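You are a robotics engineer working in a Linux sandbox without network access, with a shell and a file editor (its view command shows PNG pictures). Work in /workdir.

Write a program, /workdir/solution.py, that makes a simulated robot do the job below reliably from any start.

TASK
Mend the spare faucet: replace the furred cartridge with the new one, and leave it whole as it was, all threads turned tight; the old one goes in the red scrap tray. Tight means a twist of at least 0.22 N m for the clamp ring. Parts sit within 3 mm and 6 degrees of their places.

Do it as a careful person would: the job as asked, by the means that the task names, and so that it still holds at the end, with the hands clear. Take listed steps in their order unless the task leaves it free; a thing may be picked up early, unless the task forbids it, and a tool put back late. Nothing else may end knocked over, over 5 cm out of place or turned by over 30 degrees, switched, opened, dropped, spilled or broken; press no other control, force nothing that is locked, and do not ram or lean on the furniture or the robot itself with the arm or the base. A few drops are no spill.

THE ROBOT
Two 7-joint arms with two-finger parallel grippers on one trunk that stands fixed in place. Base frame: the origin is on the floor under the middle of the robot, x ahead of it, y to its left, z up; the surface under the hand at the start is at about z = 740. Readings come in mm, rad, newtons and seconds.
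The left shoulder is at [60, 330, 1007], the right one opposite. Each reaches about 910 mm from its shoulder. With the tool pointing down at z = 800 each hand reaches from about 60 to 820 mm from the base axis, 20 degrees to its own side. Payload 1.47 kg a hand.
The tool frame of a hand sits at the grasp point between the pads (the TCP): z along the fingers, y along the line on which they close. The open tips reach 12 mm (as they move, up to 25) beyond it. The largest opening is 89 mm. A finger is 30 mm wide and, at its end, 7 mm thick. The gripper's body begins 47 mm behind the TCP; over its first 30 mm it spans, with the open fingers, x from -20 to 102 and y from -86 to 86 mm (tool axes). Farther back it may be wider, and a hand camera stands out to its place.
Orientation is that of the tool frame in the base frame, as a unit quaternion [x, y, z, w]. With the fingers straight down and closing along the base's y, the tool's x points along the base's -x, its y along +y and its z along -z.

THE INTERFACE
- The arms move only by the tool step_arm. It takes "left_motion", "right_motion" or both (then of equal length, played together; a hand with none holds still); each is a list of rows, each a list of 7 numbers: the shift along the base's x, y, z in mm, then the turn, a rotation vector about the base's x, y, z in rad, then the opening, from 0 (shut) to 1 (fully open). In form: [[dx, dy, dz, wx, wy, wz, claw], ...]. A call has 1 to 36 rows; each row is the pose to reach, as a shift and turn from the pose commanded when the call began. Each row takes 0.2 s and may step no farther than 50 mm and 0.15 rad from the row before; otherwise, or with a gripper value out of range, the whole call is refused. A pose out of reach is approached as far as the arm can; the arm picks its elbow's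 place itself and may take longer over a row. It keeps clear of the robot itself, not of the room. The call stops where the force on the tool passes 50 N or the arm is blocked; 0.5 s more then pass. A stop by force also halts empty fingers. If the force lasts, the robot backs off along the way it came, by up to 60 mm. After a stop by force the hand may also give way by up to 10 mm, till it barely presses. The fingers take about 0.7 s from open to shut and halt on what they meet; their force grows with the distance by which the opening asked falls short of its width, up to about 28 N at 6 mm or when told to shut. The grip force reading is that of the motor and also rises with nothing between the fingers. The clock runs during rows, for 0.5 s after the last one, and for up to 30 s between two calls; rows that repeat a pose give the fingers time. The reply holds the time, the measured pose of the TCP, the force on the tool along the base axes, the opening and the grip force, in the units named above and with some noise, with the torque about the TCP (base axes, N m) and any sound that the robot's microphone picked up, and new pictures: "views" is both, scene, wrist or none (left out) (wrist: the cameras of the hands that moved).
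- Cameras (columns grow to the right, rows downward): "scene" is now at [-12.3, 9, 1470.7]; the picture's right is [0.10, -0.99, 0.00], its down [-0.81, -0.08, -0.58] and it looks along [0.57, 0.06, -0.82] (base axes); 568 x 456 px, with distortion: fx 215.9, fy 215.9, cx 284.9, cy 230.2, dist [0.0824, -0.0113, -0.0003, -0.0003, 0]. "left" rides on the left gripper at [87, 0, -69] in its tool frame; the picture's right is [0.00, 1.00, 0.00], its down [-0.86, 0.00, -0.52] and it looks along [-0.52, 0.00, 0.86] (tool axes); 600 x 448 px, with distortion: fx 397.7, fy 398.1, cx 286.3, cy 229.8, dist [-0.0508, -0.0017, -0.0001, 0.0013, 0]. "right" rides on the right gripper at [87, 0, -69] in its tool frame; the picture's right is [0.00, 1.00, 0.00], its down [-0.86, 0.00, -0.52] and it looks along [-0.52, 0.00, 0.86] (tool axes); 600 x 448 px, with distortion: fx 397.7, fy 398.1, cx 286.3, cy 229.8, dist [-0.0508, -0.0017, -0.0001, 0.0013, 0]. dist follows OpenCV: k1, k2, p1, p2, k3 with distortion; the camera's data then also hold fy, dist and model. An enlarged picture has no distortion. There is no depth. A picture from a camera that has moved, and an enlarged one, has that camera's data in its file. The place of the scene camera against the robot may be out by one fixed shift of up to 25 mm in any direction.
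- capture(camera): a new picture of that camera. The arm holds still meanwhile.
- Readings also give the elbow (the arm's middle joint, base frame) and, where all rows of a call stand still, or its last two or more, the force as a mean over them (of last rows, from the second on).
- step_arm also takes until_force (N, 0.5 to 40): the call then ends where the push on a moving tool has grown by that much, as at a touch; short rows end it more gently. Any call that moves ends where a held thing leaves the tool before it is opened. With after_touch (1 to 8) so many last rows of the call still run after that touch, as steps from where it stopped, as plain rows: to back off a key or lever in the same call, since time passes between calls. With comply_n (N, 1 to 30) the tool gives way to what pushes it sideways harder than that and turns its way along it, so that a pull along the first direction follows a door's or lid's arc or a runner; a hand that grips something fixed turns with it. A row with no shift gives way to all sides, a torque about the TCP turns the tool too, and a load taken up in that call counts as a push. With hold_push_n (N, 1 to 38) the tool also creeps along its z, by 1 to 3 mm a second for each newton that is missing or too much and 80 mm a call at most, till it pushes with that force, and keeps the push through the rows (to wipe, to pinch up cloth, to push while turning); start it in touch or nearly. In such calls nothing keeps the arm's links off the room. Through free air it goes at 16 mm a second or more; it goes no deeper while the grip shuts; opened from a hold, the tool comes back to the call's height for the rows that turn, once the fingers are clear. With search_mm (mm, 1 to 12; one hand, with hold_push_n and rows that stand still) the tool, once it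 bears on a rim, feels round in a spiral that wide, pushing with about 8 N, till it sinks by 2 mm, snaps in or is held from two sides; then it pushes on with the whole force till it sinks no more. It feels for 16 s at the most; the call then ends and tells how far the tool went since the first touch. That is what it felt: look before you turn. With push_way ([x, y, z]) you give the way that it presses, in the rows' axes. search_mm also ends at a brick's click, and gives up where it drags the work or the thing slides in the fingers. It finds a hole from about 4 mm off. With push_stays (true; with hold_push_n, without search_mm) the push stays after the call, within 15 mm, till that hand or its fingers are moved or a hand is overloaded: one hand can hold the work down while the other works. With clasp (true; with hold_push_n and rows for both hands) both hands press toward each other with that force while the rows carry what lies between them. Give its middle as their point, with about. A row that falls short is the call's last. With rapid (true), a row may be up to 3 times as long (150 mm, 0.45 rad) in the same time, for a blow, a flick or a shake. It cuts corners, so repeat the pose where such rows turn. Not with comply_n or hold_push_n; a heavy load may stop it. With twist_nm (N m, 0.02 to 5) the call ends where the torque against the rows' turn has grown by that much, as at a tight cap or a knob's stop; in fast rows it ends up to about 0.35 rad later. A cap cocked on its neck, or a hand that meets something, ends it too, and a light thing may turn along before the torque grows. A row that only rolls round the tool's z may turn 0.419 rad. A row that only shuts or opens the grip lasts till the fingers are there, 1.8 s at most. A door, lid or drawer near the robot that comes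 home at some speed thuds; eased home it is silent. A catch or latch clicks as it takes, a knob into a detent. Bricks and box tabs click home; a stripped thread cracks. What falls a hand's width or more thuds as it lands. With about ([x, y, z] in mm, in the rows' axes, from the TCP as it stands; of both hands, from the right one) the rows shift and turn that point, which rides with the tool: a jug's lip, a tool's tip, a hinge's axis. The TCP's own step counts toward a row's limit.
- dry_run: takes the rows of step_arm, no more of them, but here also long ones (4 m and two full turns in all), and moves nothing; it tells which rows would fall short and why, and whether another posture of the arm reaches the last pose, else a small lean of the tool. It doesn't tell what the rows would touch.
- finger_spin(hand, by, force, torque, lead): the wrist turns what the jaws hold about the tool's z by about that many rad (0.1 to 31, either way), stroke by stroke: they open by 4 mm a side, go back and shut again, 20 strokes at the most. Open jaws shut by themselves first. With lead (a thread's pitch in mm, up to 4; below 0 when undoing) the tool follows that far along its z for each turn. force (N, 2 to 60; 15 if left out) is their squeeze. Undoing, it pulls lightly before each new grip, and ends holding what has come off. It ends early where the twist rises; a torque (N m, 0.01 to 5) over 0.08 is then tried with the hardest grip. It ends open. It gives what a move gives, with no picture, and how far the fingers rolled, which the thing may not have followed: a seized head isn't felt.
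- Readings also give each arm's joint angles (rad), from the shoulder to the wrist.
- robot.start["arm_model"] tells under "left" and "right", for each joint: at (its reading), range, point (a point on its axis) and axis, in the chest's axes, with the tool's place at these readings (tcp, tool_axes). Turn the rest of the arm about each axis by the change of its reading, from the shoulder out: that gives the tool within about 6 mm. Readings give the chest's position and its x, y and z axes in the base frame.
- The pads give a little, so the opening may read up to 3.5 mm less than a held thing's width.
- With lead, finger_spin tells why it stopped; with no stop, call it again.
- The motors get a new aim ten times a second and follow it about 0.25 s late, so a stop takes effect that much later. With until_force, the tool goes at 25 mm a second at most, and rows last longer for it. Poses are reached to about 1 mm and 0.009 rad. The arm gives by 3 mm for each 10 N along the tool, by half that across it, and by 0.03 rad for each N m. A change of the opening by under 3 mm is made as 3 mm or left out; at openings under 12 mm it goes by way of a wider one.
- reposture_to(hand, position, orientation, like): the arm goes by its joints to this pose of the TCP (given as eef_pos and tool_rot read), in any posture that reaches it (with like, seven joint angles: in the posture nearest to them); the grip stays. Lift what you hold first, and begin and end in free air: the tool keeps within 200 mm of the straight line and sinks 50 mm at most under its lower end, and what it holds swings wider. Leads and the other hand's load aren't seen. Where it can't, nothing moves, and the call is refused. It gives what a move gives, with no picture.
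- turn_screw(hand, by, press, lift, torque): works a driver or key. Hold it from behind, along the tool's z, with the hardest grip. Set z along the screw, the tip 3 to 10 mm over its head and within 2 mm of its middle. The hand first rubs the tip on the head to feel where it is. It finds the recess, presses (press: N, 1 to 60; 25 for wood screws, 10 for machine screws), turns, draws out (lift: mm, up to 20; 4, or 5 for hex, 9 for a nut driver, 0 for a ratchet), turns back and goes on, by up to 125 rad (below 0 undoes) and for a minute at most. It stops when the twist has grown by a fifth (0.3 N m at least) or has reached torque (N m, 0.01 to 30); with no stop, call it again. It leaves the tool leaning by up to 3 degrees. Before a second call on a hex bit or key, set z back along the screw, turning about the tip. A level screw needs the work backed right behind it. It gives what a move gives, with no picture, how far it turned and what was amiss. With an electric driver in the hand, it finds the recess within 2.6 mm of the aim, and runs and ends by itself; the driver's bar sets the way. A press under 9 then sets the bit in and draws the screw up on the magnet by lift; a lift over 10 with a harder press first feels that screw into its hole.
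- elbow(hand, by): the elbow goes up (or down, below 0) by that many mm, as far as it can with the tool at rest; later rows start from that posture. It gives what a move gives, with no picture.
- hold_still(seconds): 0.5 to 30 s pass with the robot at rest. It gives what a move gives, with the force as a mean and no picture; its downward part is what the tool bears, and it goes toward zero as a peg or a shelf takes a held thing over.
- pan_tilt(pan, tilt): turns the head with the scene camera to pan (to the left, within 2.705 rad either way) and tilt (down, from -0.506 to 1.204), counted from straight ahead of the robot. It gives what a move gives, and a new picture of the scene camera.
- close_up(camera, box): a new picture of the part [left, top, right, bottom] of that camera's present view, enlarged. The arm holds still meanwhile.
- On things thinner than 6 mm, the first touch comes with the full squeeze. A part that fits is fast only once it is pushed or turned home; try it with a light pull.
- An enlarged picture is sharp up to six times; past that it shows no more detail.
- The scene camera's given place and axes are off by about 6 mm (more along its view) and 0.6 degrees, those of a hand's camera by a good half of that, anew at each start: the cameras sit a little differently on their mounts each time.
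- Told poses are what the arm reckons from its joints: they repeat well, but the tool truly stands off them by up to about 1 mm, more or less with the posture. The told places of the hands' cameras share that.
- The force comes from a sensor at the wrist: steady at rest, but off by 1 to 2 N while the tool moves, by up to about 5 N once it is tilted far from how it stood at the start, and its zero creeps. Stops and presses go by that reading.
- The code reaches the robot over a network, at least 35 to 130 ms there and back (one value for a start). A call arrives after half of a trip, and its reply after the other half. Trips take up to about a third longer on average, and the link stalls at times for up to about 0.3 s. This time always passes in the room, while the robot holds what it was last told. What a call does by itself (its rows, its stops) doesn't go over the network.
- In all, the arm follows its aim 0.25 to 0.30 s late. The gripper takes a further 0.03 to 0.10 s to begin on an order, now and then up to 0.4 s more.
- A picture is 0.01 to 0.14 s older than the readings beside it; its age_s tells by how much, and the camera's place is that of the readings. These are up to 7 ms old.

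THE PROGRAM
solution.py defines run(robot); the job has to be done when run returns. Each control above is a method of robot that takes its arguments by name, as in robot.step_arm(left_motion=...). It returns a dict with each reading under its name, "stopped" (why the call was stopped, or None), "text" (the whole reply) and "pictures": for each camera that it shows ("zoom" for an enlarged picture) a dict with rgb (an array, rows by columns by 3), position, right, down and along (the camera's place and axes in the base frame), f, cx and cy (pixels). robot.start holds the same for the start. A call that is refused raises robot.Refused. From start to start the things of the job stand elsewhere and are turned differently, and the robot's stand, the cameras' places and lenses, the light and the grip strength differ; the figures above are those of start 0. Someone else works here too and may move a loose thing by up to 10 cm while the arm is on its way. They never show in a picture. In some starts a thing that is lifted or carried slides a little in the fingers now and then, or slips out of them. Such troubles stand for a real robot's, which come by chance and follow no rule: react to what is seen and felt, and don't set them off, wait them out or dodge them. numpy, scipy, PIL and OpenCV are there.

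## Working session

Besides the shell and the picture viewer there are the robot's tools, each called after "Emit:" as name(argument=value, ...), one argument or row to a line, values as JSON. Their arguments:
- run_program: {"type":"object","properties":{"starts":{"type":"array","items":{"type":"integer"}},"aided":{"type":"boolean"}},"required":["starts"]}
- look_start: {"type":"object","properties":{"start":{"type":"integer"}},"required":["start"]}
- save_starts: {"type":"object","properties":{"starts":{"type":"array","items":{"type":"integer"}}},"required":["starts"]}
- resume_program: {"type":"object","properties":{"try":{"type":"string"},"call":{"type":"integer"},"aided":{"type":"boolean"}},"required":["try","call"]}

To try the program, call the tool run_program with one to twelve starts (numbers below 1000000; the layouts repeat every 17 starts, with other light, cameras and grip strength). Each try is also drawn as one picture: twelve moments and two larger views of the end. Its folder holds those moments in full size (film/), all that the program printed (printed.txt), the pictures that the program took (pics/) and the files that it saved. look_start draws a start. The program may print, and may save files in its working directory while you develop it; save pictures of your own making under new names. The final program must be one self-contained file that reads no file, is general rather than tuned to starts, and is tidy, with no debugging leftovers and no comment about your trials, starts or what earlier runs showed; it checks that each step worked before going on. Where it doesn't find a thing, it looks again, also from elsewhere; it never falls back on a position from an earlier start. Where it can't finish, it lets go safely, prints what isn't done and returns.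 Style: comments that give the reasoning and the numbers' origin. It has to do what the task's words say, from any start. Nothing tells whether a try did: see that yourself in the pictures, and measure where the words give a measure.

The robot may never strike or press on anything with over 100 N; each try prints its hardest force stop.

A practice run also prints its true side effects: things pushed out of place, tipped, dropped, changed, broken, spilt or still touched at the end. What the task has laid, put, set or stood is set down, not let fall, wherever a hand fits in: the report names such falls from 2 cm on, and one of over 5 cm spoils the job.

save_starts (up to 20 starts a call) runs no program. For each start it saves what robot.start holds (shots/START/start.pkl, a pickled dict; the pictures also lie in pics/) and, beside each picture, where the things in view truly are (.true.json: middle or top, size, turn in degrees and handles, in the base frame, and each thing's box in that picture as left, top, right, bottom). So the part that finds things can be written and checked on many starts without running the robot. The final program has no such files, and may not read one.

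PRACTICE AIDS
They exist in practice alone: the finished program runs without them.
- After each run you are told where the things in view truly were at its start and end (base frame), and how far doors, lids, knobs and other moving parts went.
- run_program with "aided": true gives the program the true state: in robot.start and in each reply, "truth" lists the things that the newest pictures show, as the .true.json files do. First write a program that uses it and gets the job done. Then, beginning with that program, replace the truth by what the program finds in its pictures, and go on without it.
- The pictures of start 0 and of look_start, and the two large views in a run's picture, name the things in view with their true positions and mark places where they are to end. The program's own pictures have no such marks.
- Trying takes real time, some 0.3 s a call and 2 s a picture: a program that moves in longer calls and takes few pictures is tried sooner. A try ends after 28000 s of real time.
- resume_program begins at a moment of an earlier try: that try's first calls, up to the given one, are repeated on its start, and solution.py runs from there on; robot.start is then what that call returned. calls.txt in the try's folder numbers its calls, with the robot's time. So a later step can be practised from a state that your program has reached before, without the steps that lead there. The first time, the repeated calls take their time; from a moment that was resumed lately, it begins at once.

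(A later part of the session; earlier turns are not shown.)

View /workdir/dev/m.png

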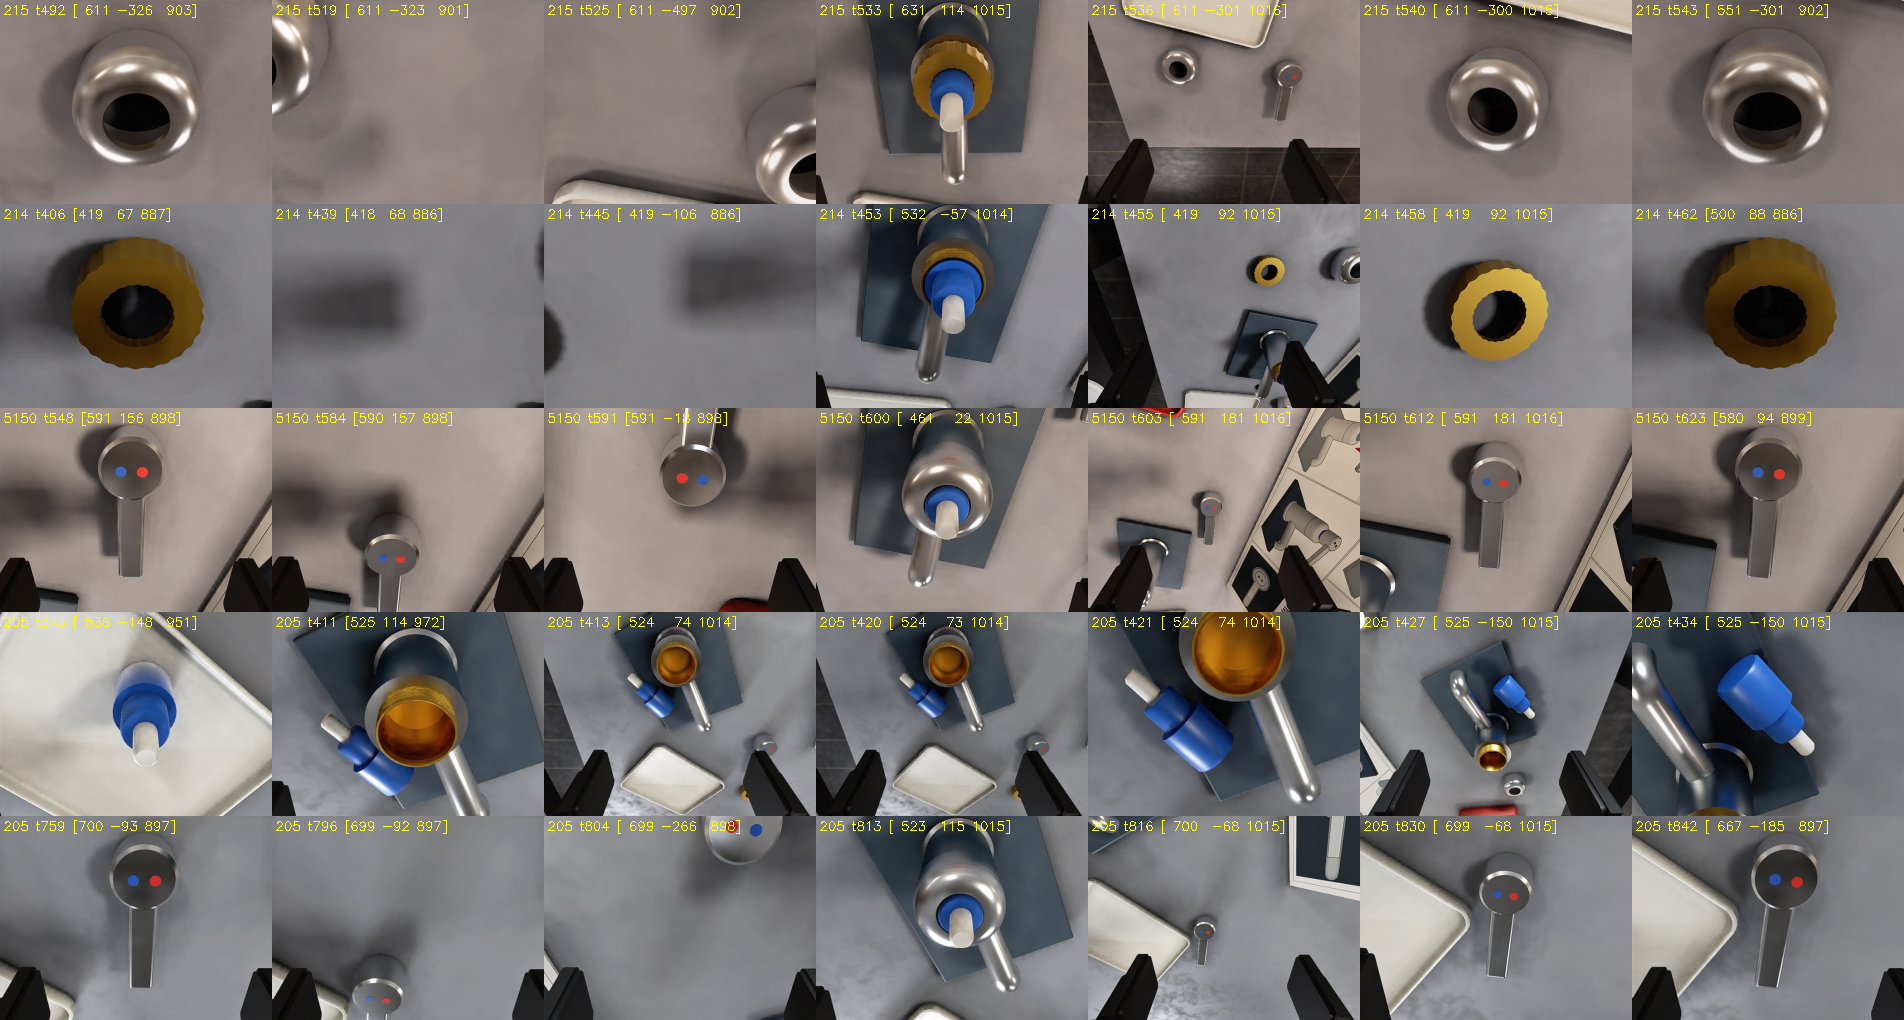

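Emit:
run_program(
  starts=[51000,51001,51002,51003,51004,51005,51006,51007,51008,51009,51010,51011],
)

```text
start 51000: the program ran to its end; ended at 588 s after 335 calls; force stops 0; side effects: none; picture: runs/048_start51000/film.png
truly, at the start (base frame, mm): spare faucet middle [504.0, -70.0, 790.0], turned -104.0 degrees; new cartridge middle [416.0, -245.0, 783.0], turned -85.0 degrees; dome cover middle [513.0, -36.0, 844.0], turned -104.0 degrees; faucet lever middle [504.0, -68.0, 878.0], turned -104.0 degrees; scrap tray top [521.0, 313.0, 744.0], turned -81.0 degrees; white parts tray middle [430.0, -284.0, 747.0], turned -85.0 degrees; red scrap tray middle [521.0, 313.0, 755.0], turned -81.0 degrees
truly, at the end (base frame, mm): spare faucet middle [504.0, -70.0, 790.0], turned -104.0 degrees; new cartridge middle [513.0, -36.0, 845.0], turned -84.0 degrees; dome cover middle [513.0, -36.0, 844.0], turned -106.0 degrees; faucet lever middle [505.0, -68.0, 878.0], turned -104.0 degrees; furred cartridge middle [521.0, 312.0, 783.0], turned -104.0 degrees; scrap tray top [521.0, 313.0, 744.0], turned -81.0 degrees; white parts tray middle [430.0, -284.0, 747.0], turned -85.0 degrees; red scrap tray middle [521.0, 313.0, 755.0], turned -81.0 degrees

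start 51001: the program ran to its end; ended at 658 s after 368 calls; force stops 0; side effects: none; picture: runs/048_start51001/film.png
truly, at the start (base frame, mm): spare faucet middle [538.0, -4.0, 790.0], turned -65.0 degrees; new cartridge middle [538.0, -235.0, 783.0], turned -128.0 degrees; dome cover middle [523.0, 27.0, 844.0], turned -65.0 degrees; faucet lever middle [537.0, -3.0, 878.0], turned -65.0 degrees; scrap tray top [524.0, 364.0, 744.0], turned -83.0 degrees; red scrap tray middle [524.0, 364.0, 755.0], turned -83.0 degrees
truly, at the end (base frame, mm): spare faucet middle [538.0, -4.0, 790.0], turned -65.0 degrees; dome cover middle [523.0, 27.0, 844.0], turned -66.0 degrees; faucet lever middle [537.0, -3.0, 878.0], turned -66.0 degrees; furred cartridge middle [524.0, 363.0, 783.0], turned -65.0 degrees; scrap tray top [524.0, 364.0, 744.0], turned -83.0 degrees; red scrap tray middle [524.0, 364.0, 755.0], turned -83.0 degrees; white parts tray middle [521.0, -273.0, 747.0], turned -128.0 degrees

start 51002: the program ran to its end; ended at 606 s after 332 calls; force stops 0; side effects: none; picture: runs/048_start51002/film.png
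truly, at the start (base frame, mm): spare faucet middle [630.0, -94.0, 790.0], turned -91.0 degrees; new cartridge middle [593.0, -342.0, 783.0], turned -105.0 degrees; dome cover middle [631.0, -59.0, 844.0], turned -91.0 degrees; faucet lever middle [630.0, -92.0, 878.0], turned -91.0 degrees; scrap tray top [681.0, 249.0, 744.0], turned -90.0 degrees
truly, at the end (base frame, mm): spare faucet middle [630.0, -94.0, 790.0], turned -91.0 degrees; new cartridge middle [631.0, -59.0, 845.0], turned -104.0 degrees; dome cover middle [631.0, -59.0, 844.0], turned -90.0 degrees; faucet lever middle [630.0, -92.0, 878.0], turned -91.0 degrees; furred cartridge middle [682.0, 249.0, 783.0], turned -91.0 degrees; scrap tray top [681.0, 249.0, 744.0], turned -90.0 degrees; white parts tray middle [592.0, -383.0, 747.0], turned -105.0 degrees

start 51003: the program ran to its end; ended at 636 s after 351 calls; force stops 0; side effects: none; picture: runs/048_start51003/film.png
truly, at the start (base frame, mm): spare faucet middle [584.0, -50.0, 790.0], turned -81.0 degrees; new cartridge middle [574.0, -243.0, 783.0], turned -76.0 degrees; dome cover middle [578.0, -15.0, 844.0], turned -81.0 degrees; faucet lever middle [583.0, -48.0, 878.0], turned -81.0 degrees; scrap tray top [573.0, 314.0, 744.0], turned -83.0 degrees
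truly, at the end (base frame, mm): spare faucet middle [584.0, -50.0, 790.0], turned -81.0 degrees; new cartridge middle [578.0, -15.0, 845.0], turned -74.0 degrees; dome cover middle [578.0, -15.0, 844.0], turned -81.0 degrees; faucet lever middle [583.0, -48.0, 878.0], turned -82.0 degrees; furred cartridge middle [575.0, 317.0, 783.0], turned -81.0 degrees; scrap tray top [573.0, 314.0, 744.0], turned -83.0 degrees; red scrap tray middle [573.0, 314.0, 755.0], turned -83.0 degrees

start 51004: the program ran to its end; ended at 769 s after 379 calls; force stops 0; side effects: none; picture: runs/048_start51004/film.png
truly, at the start (base frame, mm): spare faucet middle [609.0, -63.0, 790.0], turned -83.0 degrees; new cartridge middle [542.0, -270.0, 783.0], turned -98.0 degrees; dome cover middle [604.0, -28.0, 844.0], turned -83.0 degrees; faucet lever middle [608.0, -61.0, 878.0], turned -83.0 degrees; scrap tray top [583.0, 308.0, 744.0], turned -89.0 degrees; white parts tray middle [546.0, -311.0, 747.0], turned -98.0 degrees; red scrap tray middle [583.0, 308.0, 755.0], turned -89.0 degrees
truly, at the end (base frame, mm): spare faucet middle [609.0, -62.0, 790.0], turned -83.0 degrees; dome cover middle [604.0, -28.0, 844.0], turned -79.0 degrees; faucet lever middle [608.0, -60.0, 878.0], turned -83.0 degrees; furred cartridge middle [583.0, 307.0, 783.0], turned -81.0 degrees; scrap tray top [583.0, 308.0, 744.0], turned -89.0 degrees; white parts tray middle [546.0, -311.0, 747.0], turned -98.0 degrees
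Setback: something is in the way under the lever
Setback: something is in the way under the lever
Setback: something is in the way under the lever
Setback: something is in the way under the lever

start 51005: the program ran to its end; ended at 618 s after 336 calls; force stops 0; side effects: none; picture: runs/048_start51005/film.png
truly, at the start (base frame, mm): spare faucet middle [552.0, -102.0, 790.0], turned -93.0 degrees; new cartridge middle [493.0, -356.0, 783.0], turned -78.0 degrees; dome cover middle [554.0, -67.0, 844.0], turned -93.0 degrees; faucet lever middle [553.0, -100.0, 878.0], turned -93.0 degrees; scrap tray top [506.0, 246.0, 744.0], turned -89.0 degrees; white parts tray middle [511.0, -394.0, 747.0], turned -78.0 degrees
truly, at the end (base frame, mm): spare faucet middle [552.0, -102.0, 790.0], turned -93.0 degrees; dome cover middle [554.0, -67.0, 844.0], turned -96.0 degrees; faucet lever middle [552.0, -100.0, 878.0], turned -94.0 degrees; furred cartridge middle [504.0, 248.0, 783.0], turned -97.0 degrees; scrap tray top [506.0, 246.0, 744.0], turned -89.0 degrees; white parts tray middle [511.0, -394.0, 747.0], turned -78.0 degrees; red scrap tray middle [506.0, 246.0, 755.0], turned -89.0 degrees

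start 51006: the program ran to its end; ended at 614 s after 336 calls; force stops 0; side effects: none; picture: runs/048_start51006/film.png
truly, at the start (base frame, mm): spare faucet middle [637.0, -112.0, 790.0], turned -94.0 degrees; new cartridge middle [677.0, -338.0, 783.0], turned -90.0 degrees; dome cover middle [640.0, -77.0, 844.0], turned -94.0 degrees; faucet lever middle [637.0, -110.0, 878.0], turned -94.0 degrees; scrap tray top [682.0, 249.0, 744.0], turned -100.0 degrees
truly, at the end (base frame, mm): spare faucet middle [637.0, -112.0, 790.0], turned -94.0 degrees; new cartridge middle [640.0, -77.0, 845.0], turned -90.0 degrees; dome cover middle [639.0, -77.0, 844.0], turned -94.0 degrees; faucet lever middle [636.0, -110.0, 878.0], turned -95.0 degrees; furred cartridge middle [684.0, 250.0, 783.0], turned -95.0 degrees; scrap tray top [682.0, 249.0, 744.0], turned -100.0 degrees

start 51007: the program ran to its end; ended at 857 s after 459 calls; force stops 0; side effects: none; picture: runs/048_start51007/film.png
truly, at the start (base frame, mm): spare faucet middle [479.0, -39.0, 790.0], turned -95.0 degrees; new cartridge middle [475.0, -272.0, 783.0], turned -101.0 degrees; dome cover middle [482.0, -4.0, 844.0], turned -95.0 degrees; faucet lever middle [479.0, -37.0, 878.0], turned -95.0 degrees; scrap tray top [533.0, 299.0, 744.0], turned -95.0 degrees; red scrap tray middle [533.0, 299.0, 755.0], turned -95.0 degrees; white parts tray middle [477.0, -314.0, 747.0], turned -101.0 degrees
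truly, at the end (base frame, mm): spare faucet middle [479.0, -39.0, 790.0], turned -95.0 degrees; new cartridge middle [482.0, -4.0, 845.0], turned -101.0 degrees; dome cover middle [482.0, -4.0, 844.0], turned -96.0 degrees; faucet lever middle [479.0, -37.0, 878.0], turned -95.0 degrees; furred cartridge middle [533.0, 298.0, 783.0], turned -98.0 degrees; scrap tray top [533.0, 299.0, 744.0], turned -95.0 degrees; white parts tray middle [477.0, -314.0, 747.0], turned -101.0 degrees; red scrap tray middle [533.0, 299.0, 755.0], turned -95.0 degrees
Setback: the clamp ring slipped out of the fingers
Setback: the clamp ring slipped out of the fingers
Setback: the lever has shifted in the fingers

start 51008: the program ran to its end; ended at 591 s after 333 calls; force stops 0; side effects: none; picture: runs/048_start51008/film.png
truly, at the start (base frame, mm): spare faucet middle [535.0, 3.0, 790.0], turned -77.0 degrees; new cartridge middle [512.0, -253.0, 783.0], turned -64.0 degrees; dome cover middle [527.0, 37.0, 844.0], turned -77.0 degrees; faucet lever middle [535.0, 5.0, 878.0], turned -77.0 degrees; scrap tray top [535.0, 355.0, 744.0], turned -93.0 degrees; red scrap tray middle [535.0, 355.0, 755.0], turned -93.0 degrees; faucet leaflet middle [806.0, 94.0, 873.0], turned -84.0 degrees; white parts tray middle [538.0, -284.0, 747.0], turned -64.0 degrees
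truly, at the end (base frame, mm): spare faucet middle [535.0, 3.0, 790.0], turned -77.0 degrees; dome cover middle [527.0, 37.0, 844.0], turned -75.0 degrees; faucet lever middle [535.0, 5.0, 878.0], turned -77.0 degrees; furred cartridge middle [535.0, 355.0, 783.0], turned -78.0 degrees; scrap tray top [535.0, 355.0, 744.0], turned -93.0 degrees; red scrap tray middle [535.0, 355.0, 755.0], turned -93.0 degrees; white parts tray middle [538.0, -284.0, 747.0], turned -64.0 degrees

start 51009: the program ran to its end; ended at 673 s after 345 calls; force stops 0; side effects: none; picture: runs/048_start51009/film.png
truly, at the start (base frame, mm): spare faucet middle [662.0, -97.0, 790.0], turned -89.0 degrees; new cartridge middle [689.0, -342.0, 783.0], turned -93.0 degrees; dome cover middle [662.0, -62.0, 844.0], turned -89.0 degrees; faucet lever middle [662.0, -95.0, 878.0], turned -89.0 degrees; scrap tray top [631.0, 256.0, 744.0], turned -84.0 degrees
truly, at the end (base frame, mm): spare faucet middle [662.0, -97.0, 790.0], turned -89.0 degrees; new cartridge middle [661.0, -62.0, 845.0], turned -97.0 degrees; dome cover middle [662.0, -62.0, 844.0], turned -84.0 degrees; faucet lever middle [663.0, -95.0, 878.0], turned -88.0 degrees; furred cartridge middle [631.0, 255.0, 783.0], turned -89.0 degrees; scrap tray top [631.0, 256.0, 744.0], turned -84.0 degrees

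start 51010: the program ran to its end; ended at 596 s after 331 calls; force stops 0; side effects: none; picture: runs/048_start51010/film.png
truly, at the start (base frame, mm): spare faucet middle [527.0, -179.0, 790.0], turned -104.0 degrees; new cartridge middle [418.0, -369.0, 783.0], turned -98.0 degrees; dome cover middle [536.0, -145.0, 844.0], turned -104.0 degrees; faucet lever middle [527.0, -177.0, 878.0], turned -104.0 degrees; scrap tray top [532.0, 210.0, 744.0], turned -107.0 degrees; white parts tray middle [423.0, -410.0, 747.0], turned -98.0 degrees
truly, at the end (base frame, mm): spare faucet middle [527.0, -178.0, 790.0], turned -104.0 degrees; new cartridge middle [536.0, -145.0, 845.0], turned -100.0 degrees; dome cover middle [536.0, -145.0, 844.0], turned -105.0 degrees; faucet lever middle [527.0, -176.0, 878.0], turned -106.0 degrees; furred cartridge middle [532.0, 208.0, 783.0], turned -103.0 degrees; scrap tray top [532.0, 210.0, 744.0], turned -107.0 degrees; white parts tray middle [423.0, -410.0, 747.0], turned -98.0 degrees

start 51011: the program ran to its end; ended at 1944 s after 607 calls; force stops 0; side effects: none; picture: runs/048_start51011/film.png
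truly, at the start (base frame, mm): spare faucet middle [631.0, -7.0, 790.0], turned -89.0 degrees; new cartridge middle [595.0, -218.0, 783.0], turned -103.0 degrees; dome cover middle [631.0, 28.0, 844.0], turned -89.0 degrees; faucet lever middle [631.0, -5.0, 878.0], turned -89.0 degrees; scrap tray top [619.0, 360.0, 744.0], turned -81.0 degrees; white parts tray middle [595.0, -259.0, 747.0], turned -103.0 degrees
truly, at the end (base frame, mm): spare faucet middle [631.0, -7.0, 790.0], turned -89.0 degrees; new cartridge middle [595.0, -218.0, 783.0], turned -103.0 degrees; dome cover middle [631.0, 28.0, 844.0], turned -89.0 degrees; faucet lever middle [631.0, -5.0, 878.0], turned -89.0 degrees; scrap tray top [619.0, 360.0, 744.0], turned -81.0 degrees
Setback: the faucet is nowhere to be seen
Setback: the faucet is nowhere to be seen
Setback: the faucet is nowhere to be seen
Setback: the faucet is nowhere to be seen
Setback: the faucet is nowhere to be seen
Setback: the faucet is nowhere to be seen
Setback: the faucet is nowhere to be seen
Not done: find the faucet; find the scrap tray; find the new cartridge; take off the lever; take off the dome cover; take off the clamp ring; take off the furred cartridge; put the furred cartridge in the scrap tray; fit the new cartridge; fit the clamp ring; fit the dome cover; fit the lever; see that the furred cartridge is still in the tray; take the hands away
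```

```bash
cd /workdir; ls runs | tail -15; ls runs/048_start51011 runs/048_start51011/pics | head -40; cat runs/048_start51011/printed.txt; cat src/f_bench.py
```

```text
047_start7777
047_start8088
047_start9999
048_start51000
048_start51001
048_start51002
048_start51003
048_start51004
048_start51005
048_start51006
048_start51007
048_start51008
048_start51009
048_start51010
048_start51011
runs/048_start51011:
calls.txt
film
film.png
pics
printed.txt
solution.py

runs/048_start51011/pics:
000_left.json
000_left.png
000_right.json
000_right.png
000_scene.json
000_scene.png
004_scene.json
004_scene.png
007_zoom.json
007_zoom.png
010_zoom.json
010_zoom.png
014_zoom.json
014_zoom.png
017_zoom.json
017_zoom.png
020_zoom.json
020_zoom.png
023_zoom.json
023_zoom.png
027_zoom.json
027_zoom.png
031_zoom.json
031_zoom.png
035_zoom.json
035_zoom.png
039_zoom.json
039_zoom.png
042_zoom.json
042_zoom.png
045_zoom.json
Setback: the faucet is nowhere to be seen
Setback: the faucet is nowhere to be seen
Setback: the faucet is nowhere to be seen
Setback: the faucet is nowhere to be seen
Setback: the faucet is nowhere to be seen
Setback: the faucet is nowhere to be seen
Setback: the faucet is nowhere to be seen
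Not done: find the faucet; find the scrap tray; find the new cartridge; take off the lever; take off the dome cover; take off the clamp ring; take off the furred cartridge; put the furred cartridge in the scrap tray; fit the new cartridge; fit the clamp ring; fit the dome cover; fit the lever; see that the furred cartridge is still in the tray; take the hands away


# ------------------------------------------------------------------------------------------- table

CELL = 2  # mm
CELLS = grid(np.arange(150, 1050, CELL), np.arange(-800, 800, CELL), [0]).reshape(450, 800, 3)  # all within reach


def cells_of(points):
    index = ((points[..., :2] - CELLS[0, 0, :2]) / CELL + 0.5).astype(int).clip(0, np.subtract(CELLS.shape[:2], 1))
    return index[..., 0], index[..., 1]


def room(mask):
    """For each cell of a mask, the distance to the nearest one outside it."""
    return CELL * cv2.distanceTransform(mask.astype(np.uint8), cv2.DIST_L2, 5).clip(0, 1e4)


def patches(mask):
    """The connected parts of a mask, the largest first."""
    count, labels, stats, _ = cv2.connectedComponentsWithStats(mask.astype(np.uint8))
    return [labels == k for k in sorted(range(1, count), key=lambda k: -stats[k, cv2.CC_STAT_AREA])[:8]]


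class Bench:
    """The table from above, as the scene camera shows it."""

    def __init__(self, link):
        self.link = link
        self.level = 740.0        # roughly, until it has been touched
        self.shift = np.zeros(3)  # by which things appear displaced in the scene camera
        self.first = None         # the picture that later ones are compared with
        self.free = self.table = np.zeros(CELLS.shape[:2], bool)

    def look(self, anchor=None):
        """Takes a new picture. On an anchor, a thing that a hand has just seen, the camera's error is measured."""
        self.view = View(self.link("pan_tilt", pan=0.0, tilt=0.95)["pictures"]["scene"])
        if anchor:
            across = spread(-48, 48, 3)  # 25 mm of fixed shift, and the mount's play seen from 0.9 m
            for seen in peaks(self.view, anchor.shape, [anchor.pose], grid(across, across, [0]), 3, 1):
                self.shift, self.first = seen.p - anchor.pose.p, None
        self.rgb = self.view.sample(self.view.rgb, CELLS + self.level * Z + self.shift)
        self.first = self.rgb if self.first is None else self.first
        self.chart()

    def chart(self):
        """The free top is made of large areas without edges, and the table is their hull."""
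        shade = np.log(cv2.GaussianBlur(self.rgb.astype(np.float32), (0, 0), 2) + 15)
        slope = np.hypot(*np.gradient(shade, CELL, axis=(0, 1))).max(axis=2)
        # The limit is a step of 9 % under that blur. Areas are larger than a tray and don't connect through chinks.
        areas = [area for area in patches(room(slope < 0.009) > 14) if area.sum() * CELL ** 2 > 200 ** 2]
        if not areas:
            raise Setback("no table is in sight")
        ahead = apart(CELLS, (600, 0)) < 400
        tone = np.median(shade[max(areas, key=lambda area: area[ahead].sum())])
        self.free = room(~np.any([area for area in areas if abs(np.median(shade[area]) - tone) < 0.4], axis=0)) < 20
        hull = cv2.convexHull(cv2.findNonZero(self.free.astype(np.uint8)))
        self.table = cv2.fillConvexPoly(np.zeros(self.free.shape, np.uint8), hull, 1) > 0

    def places(self, mask, step):
        """Points of the table top within a mask, about a step apart."""
        every = slice(None, None, round(step / CELL))
        return CELLS[every, every][(mask & self.table)[every, every]] + self.level * Z

    def poses_of(self, shape, yaws):
        """Where a large thing may stand, the likeliest place first."""
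        middle = np.array([650, 0, self.level])
        shifts = self.places(room(self.free) < 20, 8) + self.shift - middle
        near = grid(spread(-8, 8, 2), spread(-8, 8, 2), [0])
        rough = peaks(self.view, shape, [Pose(middle, turn(yaw * Z)) for yaw in yaws], shifts, 8, 4)
        rough.sort(key=lambda pose: -scan(self.view, shape, pose, near, 2.5).max())
        return [pose.moved(-self.shift) for pose in rough]

    def hints(self, thing):
        """Where the picture suggests a thing: the faucet by its lines, others by their colour or by a change."""
        if isinstance(thing, Faucet):
            return [pose.p for pose in self.poses_of(thing.shape, spread(-np.pi, np.pi, 4 * DEG))]
        change = cv2.GaussianBlur(cv2.absdiff(self.rgb, self.first).max(axis=2), (0, 0), 3)
        mask = change > 0.15 * np.median(self.rgb[self.free]) if thing.hue is None else coloured(self.rgb, thing.hue)
        return [CELLS[patch].mean(axis=0) + self.level * Z for patch in patches(room(mask & self.table) > 4)]
```

```bash
cd /workdir; cat src/g_work.py
```

```text
# ---------------------------------------------------------------------------------------- handling

CLEAR = 20    # mm kept round and under a travelling hand and its part
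SPARE = 22    # by which the fingers open wider than a part
LIFTED = 205  # height of the TCP over the table at which an empty hand clears the whole faucet


def headroom(cloud, pose, relief):
    points = pose(cloud)
    return (points[:, 2] - relief[cells_of(points)]).min()


class Handler:
    """Finds, takes, carries and sets down things on the table round the faucet."""

    def __init__(self, robot):
        self.link = Link(robot)
        self.left, self.right = self.hands = Hand(self.link, "left"), Hand(self.link, "right")
        self.bench = Bench(self.link)
        self.faucet = Faucet("faucet", BODY)
        self.leaflet = Thing("leaflet", LEAFLET)
        self.things = [self.faucet, self.leaflet]
        self.setbacks = 0  # in the present step
        self.random = np.random.default_rng(0)

    def whim(self, count=None):
        """A random cost, so that after a setback the same choice isn't made again."""
        return self.random.uniform(0, 40 * self.setbacks, count)

    def other(self, hand):
        return self.right if hand is self.left else self.left

    # ---- moving

    def relief(self, margin, without=None, clutter=0):
        """Heights of the known things, grown by a margin; other things on the table count as so high."""
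        heights = np.where(self.bench.free, 0, clutter).astype(np.float32) + np.float32(self.bench.level)
        for thing in self.things:
            if thing.pose and thing is not without:
                points = thing.pose(thing.shape.cloud)
                np.maximum.at(heights, cells_of(points), points[:, 2])
        return cv2.dilate(heights, cv2.getStructuringElement(cv2.MORPH_ELLIPSE, (2 * (margin // CELL) + 1,) * 2))

    def travel(self, hand, goal):
        """Up, across and down to a pose, or to as low over it as is clear. Parts are carried low."""
        if goal is not hand.home:
            self.go_home(self.other(hand))
        relief, cloud = self.relief(CLEAR, clutter=30), hand.cloud(hand.opening)  # the trays are at most 30 high
        if hand.part:
            cloud = np.vstack([cloud, hand.held(hand.part.shape.cloud)])

        def lowest(pose):
            return pose.p[2] + CLEAR - headroom(cloud, pose, relief)

        start = hand.pose
        cruise = max(map(lowest, [start] + hand.path(goal, 15)))
        if not hand.part and apart(start.p, goal.p) > 60:  # the faucet may not stand where it was seen
            cruise = max(cruise, self.bench.level + LIFTED)
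        over, end = (goal.at_height(max(goal.p[2], z)) for z in (cruise, lowest(goal)))
        if start.p[2] < cruise - 2:
            hand.move(start.at_height(cruise), 10 if hand.part else 25)
        hand.move(over, 22 if hand.part else 40)
        if end.p[2] < over.p[2] - 2:
            if not hand.part:
                hand.move(end, 25)
            elif hand.move(end, 5, until_force=5):
                raise Setback(f"something is in the way under the {hand.part.name}")

    def go_home(self, *hands):
        for hand in hands:
            if apart(hand.pose.p, hand.home.p) > 20:
                self.travel(hand, hand.home)
                hand.straighten()

    def hover(self, hand, pose):
        """Brings an open hand, or one with a part, as near to a pose as it can, to look from there."""
        if not hand.part and hand.claw < 1:
            self.travel(hand, hand.pose)
            hand.open(89)
        self.travel(hand, hand.drawn_in(pose))

    def view_table(self, anchor=None):
        self.go_home(*self.hands)
        self.bench.look(anchor)
        poses = self.bench.poses_of(LEAFLET, spread(-40, 40, 2.5) * DEG)  # it faces the reader
        self.leaflet.pose = poses[0] if poses else None

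    # ---- finding

    def look(self, hand, thing, point, radius):
        """A picture for finding a thing in, with all else that is known to be there noted."""
        view = hand.look(point, radius)
        poses = {other: other.pose for other in self.things}
        for each in self.hands:
            view.hide(each.pose(finger_cloud(round(each.opening))))
            if each.part:
                poses[each.part] = each.pose @ each.held
        for other, pose in poses.items():
            if pose and other is not thing:
                view.hide(pose(other.shape.cloud))
        return view

    def sight(self, view, thing, pose, side, depth, lean=0):
        """Measures a thing from a rough pose, which may be out by so much across and along the view, and in lean."""
        shape, ground = thing.shape, self.bench.level
        if not isinstance(thing, Part):
            return settle(view, shape, [pose], side, depth, Z)
        middle, R = pose(shape.middle), thing.levelled(pose.R)
        flat, ray = Pose(middle - R @ shape.middle, R), middle - view.camera.p
        height = flat(shape.cloud)[:, 2].min() - ground
        # Most often a part lies flat, and on the table. The less a fit is free, the less reflections can mislead it.
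        fits = [(0, settle(view, shape, thing.tipped(pose, lean, 8), side, depth, AXES)),
                (1, settle(view, shape, [flat], side, depth, Z))]
        if height < 25:
            fits.append((1.5, settle(view, shape, [flat.moved(-ray * height / ray[2])], side + 2, 0, Z)))
        return max(((favour + seen.weight - max(ground - 2 - seen.pose(shape.cloud)[:, 2].min(), 0), seen)
                    for favour, seen in fits), key=lambda judged: judged[0])[1]

    def may_lie(self, hand, thing, pose):
        """Nothing lies in the table, in another thing, or behind the leaflet, whose print can suggest anything."""
        points = pose(thing.shape.cloud[::5])
        x, y, _ = self.leaflet.pose.inverse(pose(thing.shape.middle)) if self.leaflet.pose else -X
        sunk = sum(other.shape.contains(other.pose.inverse(points)).mean()
                   for other in self.things if other.pose and other is not thing)
        return points[:, 2].min() > self.bench.level - 20 - hand.doubt and sunk < 0.25 and (x < -10 or abs(y) > 220)

    def nearer(self, hand, point):
        """This hand, unless it can't reach down to a point and the other is free to do better."""
        other = self.other(hand)
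        low = np.r_[point[:2], self.bench.level + 100]
        return other if not hand.part and hand.overreach(low) > max(other.overreach(low), 0) else hand

    def confirm(self, thing, hand):
        """Measures a thing from close by. Tells whether it is at rest about where it was expected."""
        hand = self.nearer(hand, thing.pose.p)
        focus, radius = thing.focus
        for heading in thing.headings(hand):
            point = np.r_[thing.pose(focus)[:2], thing.pose(thing.shape.cloud)[:, 2].max() + max(60, 0.85 * radius)]
            # The camera stands behind the TCP and looks forward: from 35 mm farther on it sees under a held part.
            self.hover(hand, Pose(point + 35 * bool(hand.part) * level(heading), facing(heading)))
            for _ in range(4):  # until it is seen twice in the same place
                before, thing.spot = thing.pose, thing.pose(thing.shape.middle)
                view = self.look(hand, thing, before(focus), radius + hand.doubt)
                poses = [before] + peaks(view, thing.shape, thing.lookalikes(before), disc(8, 2), 2, 1)
                sighting = weightiest(self.sight(view, thing, pose, 8 + hand.doubt, 6 + hand.doubt) for pose in poses)
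                if not thing.is_in(view, sighting) or not self.may_lie(hand, thing, sighting.pose):
                    break
                thing.pose = sighting.pose
                if np.linalg.norm(thing.pose(focus) - before(focus)) < max(3, radius / 20):
                    if not isinstance(thing, Part):  # the table's height is known better than it can be seen
                        thing.pose = thing.pose.at_height(self.bench.level)
                    return True
        thing.pose = None
        return False

    def guesses(self, view, thing, spot):
        """Rough poses of a thing within 130 mm of a spot: the best for each way of lying, and on the faucet."""
        shape, pitch = thing.shape, max(4, thing.shape.radius / 18)
        leaning = [turn(angle * DEG * Y) for angle in (30, 60, 120, 150)] if shape.round else []  # against something
        for rest in [*thing.rests, *leaning]:
            poses = thing.turned(thing.resting(rest, spot), pitch)
            found = peaks(view, shape, poses, disc(130, pitch), pitch, 20)
            yield from [pose for pose in found if thing.has_colour(view, pose)][:3 if shape.round else 6]
        if isinstance(thing, Part) and apart(spot, self.faucet.pose.p) < 130:
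            seat = self.faucet.pose.moved(thing.seat * Z)
            heights = spread(0, self.faucet.shape.cloud[:, 2].max() + 4 - thing.seat, 4)
            yield from peaks(view, shape, [seat, *thing.lookalikes(seat)], disc(6, 3, heights), 3, 3)
            if shape.round:  # it may hang askew on the stem or stick in the bore's mouth
                yield from peaks(view, shape, thing.tipped(seat, 60, 12), disc(27, 3, heights), 3, 6)

    def search(self, thing, hand, spot, quarters):
        """Looks round a spot, facing so many quarter turns outward, and then at the likeliest places enlarged."""
        hand = self.nearer(hand, spot)
        spot, heading = np.r_[spot[:2], self.bench.level], quarters * hand.usual
        # From this height the middle of the picture lies 75 mm ahead of the TCP, and the fingers hide its far corners.
        height = LIFTED + 80 * isinstance(thing, Faucet)
        self.hover(hand, Pose(spot + height * Z - 25 * level(heading), facing(heading)))
        shape, wide = thing.shape, self.look(hand, thing, spot, 300)
        rough = [self.sight(wide, thing, pose, 4, 14) for pose in self.guesses(wide, thing, spot)]
        rough = [sighting.pose for sighting in sorted(rough, key=lambda s: -s.weight)
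                 if sighting.weight > 0.5 and self.may_lie(hand, thing, sighting.pose)]
        for _ in range(3):
            if not rough:
                break
            place = rough[0](shape.middle)
            view = self.look(hand, thing, place, shape.radius + 25)
            best = weightiest(self.sight(view, thing, pose, 4, 12, lean=16)
                              for pose in rough if apart(pose(shape.middle), place) < 30)
            if thing.is_in(view, best) and self.may_lie(hand, thing, best.pose):
                thing.pose = best.pose
                return True
            rough = [pose for pose in rough if apart(pose(shape.middle), place) >= 30]
        return False

    def lookouts(self, thing):
        """Spots and headings to search at: where it was, where the scene camera points, then all the table."""
        if thing.spot is not None:
            yield from product([thing.spot], (1, -1))
            if not any(hand.part for hand in self.hands):
                self.view_table()
        for spot in self.bench.hints(thing)[:4]:
            if not any(other.pose and apart(other.pose(other.shape.middle), spot) < 25 for other in self.things):
                yield from product([spot], (1, 2))
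        in_reach = np.any([hand.overreach(CELLS + self.bench.level * Z) < 0 for hand in self.hands], axis=0)
        spots = self.bench.places(in_reach, 150)
        last = spots.mean(axis=0) if thing.spot is None else thing.spot
        for spot in sorted(spots, key=lambda spot: apart(spot, last)):
            yield spot, (-1, 2, 1)[self.setbacks % 3]

    def find(self, thing, hand):
        """Makes sure where a thing is, with this hand if it reaches."""
        if thing.pose and self.confirm(thing, hand):
            return
        if isinstance(thing, Part):  # it may have fallen on the faucet, or have been moved with it
            self.find(self.faucet, self.right)
        for spot, quarters in self.lookouts(thing):
            if self.search(thing, hand, spot, quarters) and self.confirm(thing, hand):
                return
        raise Setback(f"the {thing.name} is nowhere to be seen")

    def measure(self, hand, onlooker=None):
        """Finds how the part sits in the fingers, where it may have slid and tipped. Tells whether it was seen."""
        part, tool = hand.part, hand.pose
        pose = tool @ hand.held
        view = self.look(onlooker or hand, part, pose(part.shape.middle), part.shape.radius + 20)
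        pads = hand.held.inverse(15 * Z)
        poses = [pose.moved(spin=tool.R @ (0, tip, roll), about=pads) for tip in spread(-24, 24, 4) * DEG
                 for roll in ([0] if part.shape.round else spread(-9, 9, 3) * DEG)]
        shifts = grid(spread(-12, 12, 2), (-1, 1), spread(-6, 34, 2)) @ tool.R.T
        guesses = [pose] + peaks(view, part.shape, poses, shifts, 2, 5)
        best = weightiest(settle(view, part.shape, [guess], 2, 3, AXES) for guess in guesses)
        seen = part.is_in(view, best) and best.count > 2.5 * part.shape.radius  # else the fingers hide its bulk
        if seen:
            hand.held = tool.inverse @ best.pose
        return seen

    # ---- taking and setting down

    def grip(self, hand, part):
        """Shuts the fingers on a part that has just been found, by the best grasp that there is room for."""
        relief, choices = self.relief(3, without=part), []
        for pose, width, cost in part.grasps(hand.usual):
            for spare in (SPARE, SPARE / 2) if hand.reaches(pose) else ():
                lack = max(2 - headroom(hand.cloud(width + SPARE / 2, width + spare), pose, relief), 0)
                if lack < 5:
                    choices.append((cost + 15 * lack - 4 * spare + self.whim(), pose.moved(lack * Z), width, spare))
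        if not choices:
            raise Setback(f"there is no room for the fingers at the {part.name}")
        choices.sort(key=lambda choice: choice[0])
        if hand is self.right and part.pose.tilt > np.pi / 4:  # the left hand will have to get at it too
            choices = [(cost, pose, width, spare) for cost, pose, width, spare in choices[:30]
                       if any(self.meetings(part, pose.inverse @ part.pose, width))] or choices
        _, pose, width, hand.spare = choices[0]
        self.travel(hand, pose)
        hand.open(width + hand.spare)
        if hand.feel(pose):  # a low rim beside the part still leaves enough of it between the fingers
            if hand.pose.p[2] > pose.p[2] + 8:
                raise Setback(f"the fingers met something on the way to the {part.name}")
            hand.move(hand.pose.moved(3 * Z))
        hand.grip(width)

    def lift(self, hand, part):
        """Lifts a gripped part straight up; the snaps let go at about 10 N."""
        hand.part, hand.held = part, hand.pose.inverse @ part.pose
        pose, part.pose = part.pose, None
        if hand.move(hand.pose.moved(20 * Z), 4, until_force=25):
            hand.part, part.pose = None, pose
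            raise Setback(f"the {part.name} doesn't come up")

    def free_spot(self, hand, R):
        """Where to park the held part with these axes: near the faucet, far from the edge, with room to take it."""
        bench, part, relief = self.bench, hand.part, self.relief(CELL) - self.bench.level
        spots, resting = bench.places(bench.free, 10), part.resting(R, np.zeros(3))
        under = cells_of(spots[:, None] + resting(part.shape.cloud[::50]))
        # Open fingers take up 35 mm beside a part, of which the free top leaves out 10. From 25 mm over the
        # TCP on, the hand takes up 110. Each need has 10 mm added, as a slight lack costs little.
        needs = [(45, relief < 1), (35, bench.free), (120, relief < (resting @ hand.held.inverse).p[2] + 25)]
        lacks = [need - room(mask)[under].min(axis=1) for need, mask in needs]
        lacks += [each.overreach(spots + LIFTED * Z) + 20
                  for each in self.hands if each.side in (hand.side, part.taker)]
        lacks += [(180 - room(bench.table)[cells_of(spots)]) / 5]  # a lesser need: room for a fallen part to roll
        costs = 0.6 * (np.maximum(lacks, 0) ** 2).sum(axis=0) + 0.4 * apart(spots, self.faucet.spot)
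        return spots[np.argmin(costs + self.whim(len(spots)))]

    def axes_to_rest(self, hand, aim):
        """The held part's axes in the nearest way of resting, turned to that aim if it has one."""
        R = hand.part.levelled(facing(hand.usual) @ hand.held.R)
        return R if hand.part.aim(R) is None else turn((aim - hand.part.aim(R)) * Z) @ R

    def bring(self, hand, place):
        """Carries the part over place(), the pose it is to have, and measures it there.

        Returns the tool's pose for that place, and whether the part was seen in the fingers.
        """
        self.travel(hand, place() @ hand.held.inverse)
        seen = self.measure(hand)
        goal = place() @ hand.held.inverse
        self.travel(hand, goal)
        return goal, seen

    def release(self, hand):
        part = hand.part
        part.pose = hand.pose @ hand.held
        hand.open(hand.opening + hand.spare)
        hand.move(hand.pose.moved(30 * Z), 10)

    def set_down(self, hand, spot=None):
        """Sets the part down on a spot, or on a free one, turned so that the right hand can take it again."""
        part, aim = hand.part, self.right.usual
        spot = self.free_spot(hand, self.axes_to_rest(hand, aim)) if spot is None else spot
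        goal, seen = self.bring(hand, lambda: part.resting(self.axes_to_rest(hand, aim), spot))
        if not hand.feel(goal.moved(-15 * Z)) or hand.pose.p[2] > goal.p[2] + (5 if seen else 25):
            raise Setback(f"the {part.name} didn't touch down where it should")
        self.release(hand)

    def meetings(self, part, held, width):
        """Ways to pass on a part that the right hand holds so: a cost, that hand's pose, and the left one's grasp."""
        giver, taker = self.right, self.left
        # Both arms reach this with the fingers level, over the faucet's top and away from the table's edge.
        place = (np.clip(self.faucet.spot[0] - 70, 450, 550), 40, self.bench.level + 285)
        around = cKDTree(held.inverse(giver.cloud(width, width + SPARE)))
        for heading in spread(0, 2 * np.pi, 15 * DEG) if part.shape.round else (0, np.pi):
            grasp = part.grasp(heading)
            gap = around.query(grasp(taker.cloud(part.width, part.width + SPARE)), distance_upper_bound=10)[0].min()
            for roll in spread(0, 2 * np.pi, 15 * DEG) if gap > 3 else ():
                taking = Pose(place, turn(-np.pi / 2 * X) @ facing(roll))
                offer = taking @ Pose(R=grasp.R.T) @ held.inverse
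                strain = max(giver.strain(offer.R), taker.strain(taking.R))
                if strain < 2.8 and offer.R[:, 2] @ (0, 1, -1) > 0.85:  # the right hand points left or down
                    yield max(strain, 2) - 0.05 * min(gap, 10) + self.whim() / 200, offer, grasp

    def hand_over(self):
        """Passes the right hand's part to the left, which takes it as if it stood upright, if there is a way."""
        giver, taker, part = self.right, self.left, self.right.part
        self.travel(giver, giver.pose)
        self.measure(giver)
        plans = list(self.meetings(part, giver.held, giver.opening))
        if not plans:
            return False
        _, offer, grasp = min(plans, key=lambda plan: plan[0])
        self.travel(giver, offer)
        self.measure(giver)
        taker.spare = SPARE
        taker.open(part.width + SPARE)
        taker.move(giver.pose @ giver.held @ grasp @ Pose(-70 * Z), 30)
        self.measure(giver, onlooker=taker)
        goal = giver.pose @ giver.held @ grasp
        taker.move(goal @ Pose(-60 * Z), 10)
        if taker.feel(goal):
            raise Setback(f"the left hand met something on the way to the {part.name}")
        taker.grip(part.width)
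        held = taker.pose.inverse @ giver.pose @ giver.held
        giver.open(giver.opening + SPARE)
        taker.part, taker.held = part, held
        giver.back_off()
        return True

    def regroup(self):
        """After a setback: frees the hands, parks what they hold, and looks at the table afresh."""
        for hand in sorted(self.hands, key=lambda hand: bool(hand.part)):
            if not hand.part and hand.claw == 0:
                hand.open(hand.opening + SPARE / 2)
            if apart(hand.pose.p, hand.home.p) > 20:
                hand.back_off()
            if hand.part:
                self.bench.free &= apart(CELLS, hand.pose.p) > 40  # something unknown may have been put there
                self.set_down(hand)
        self.view_table()
```

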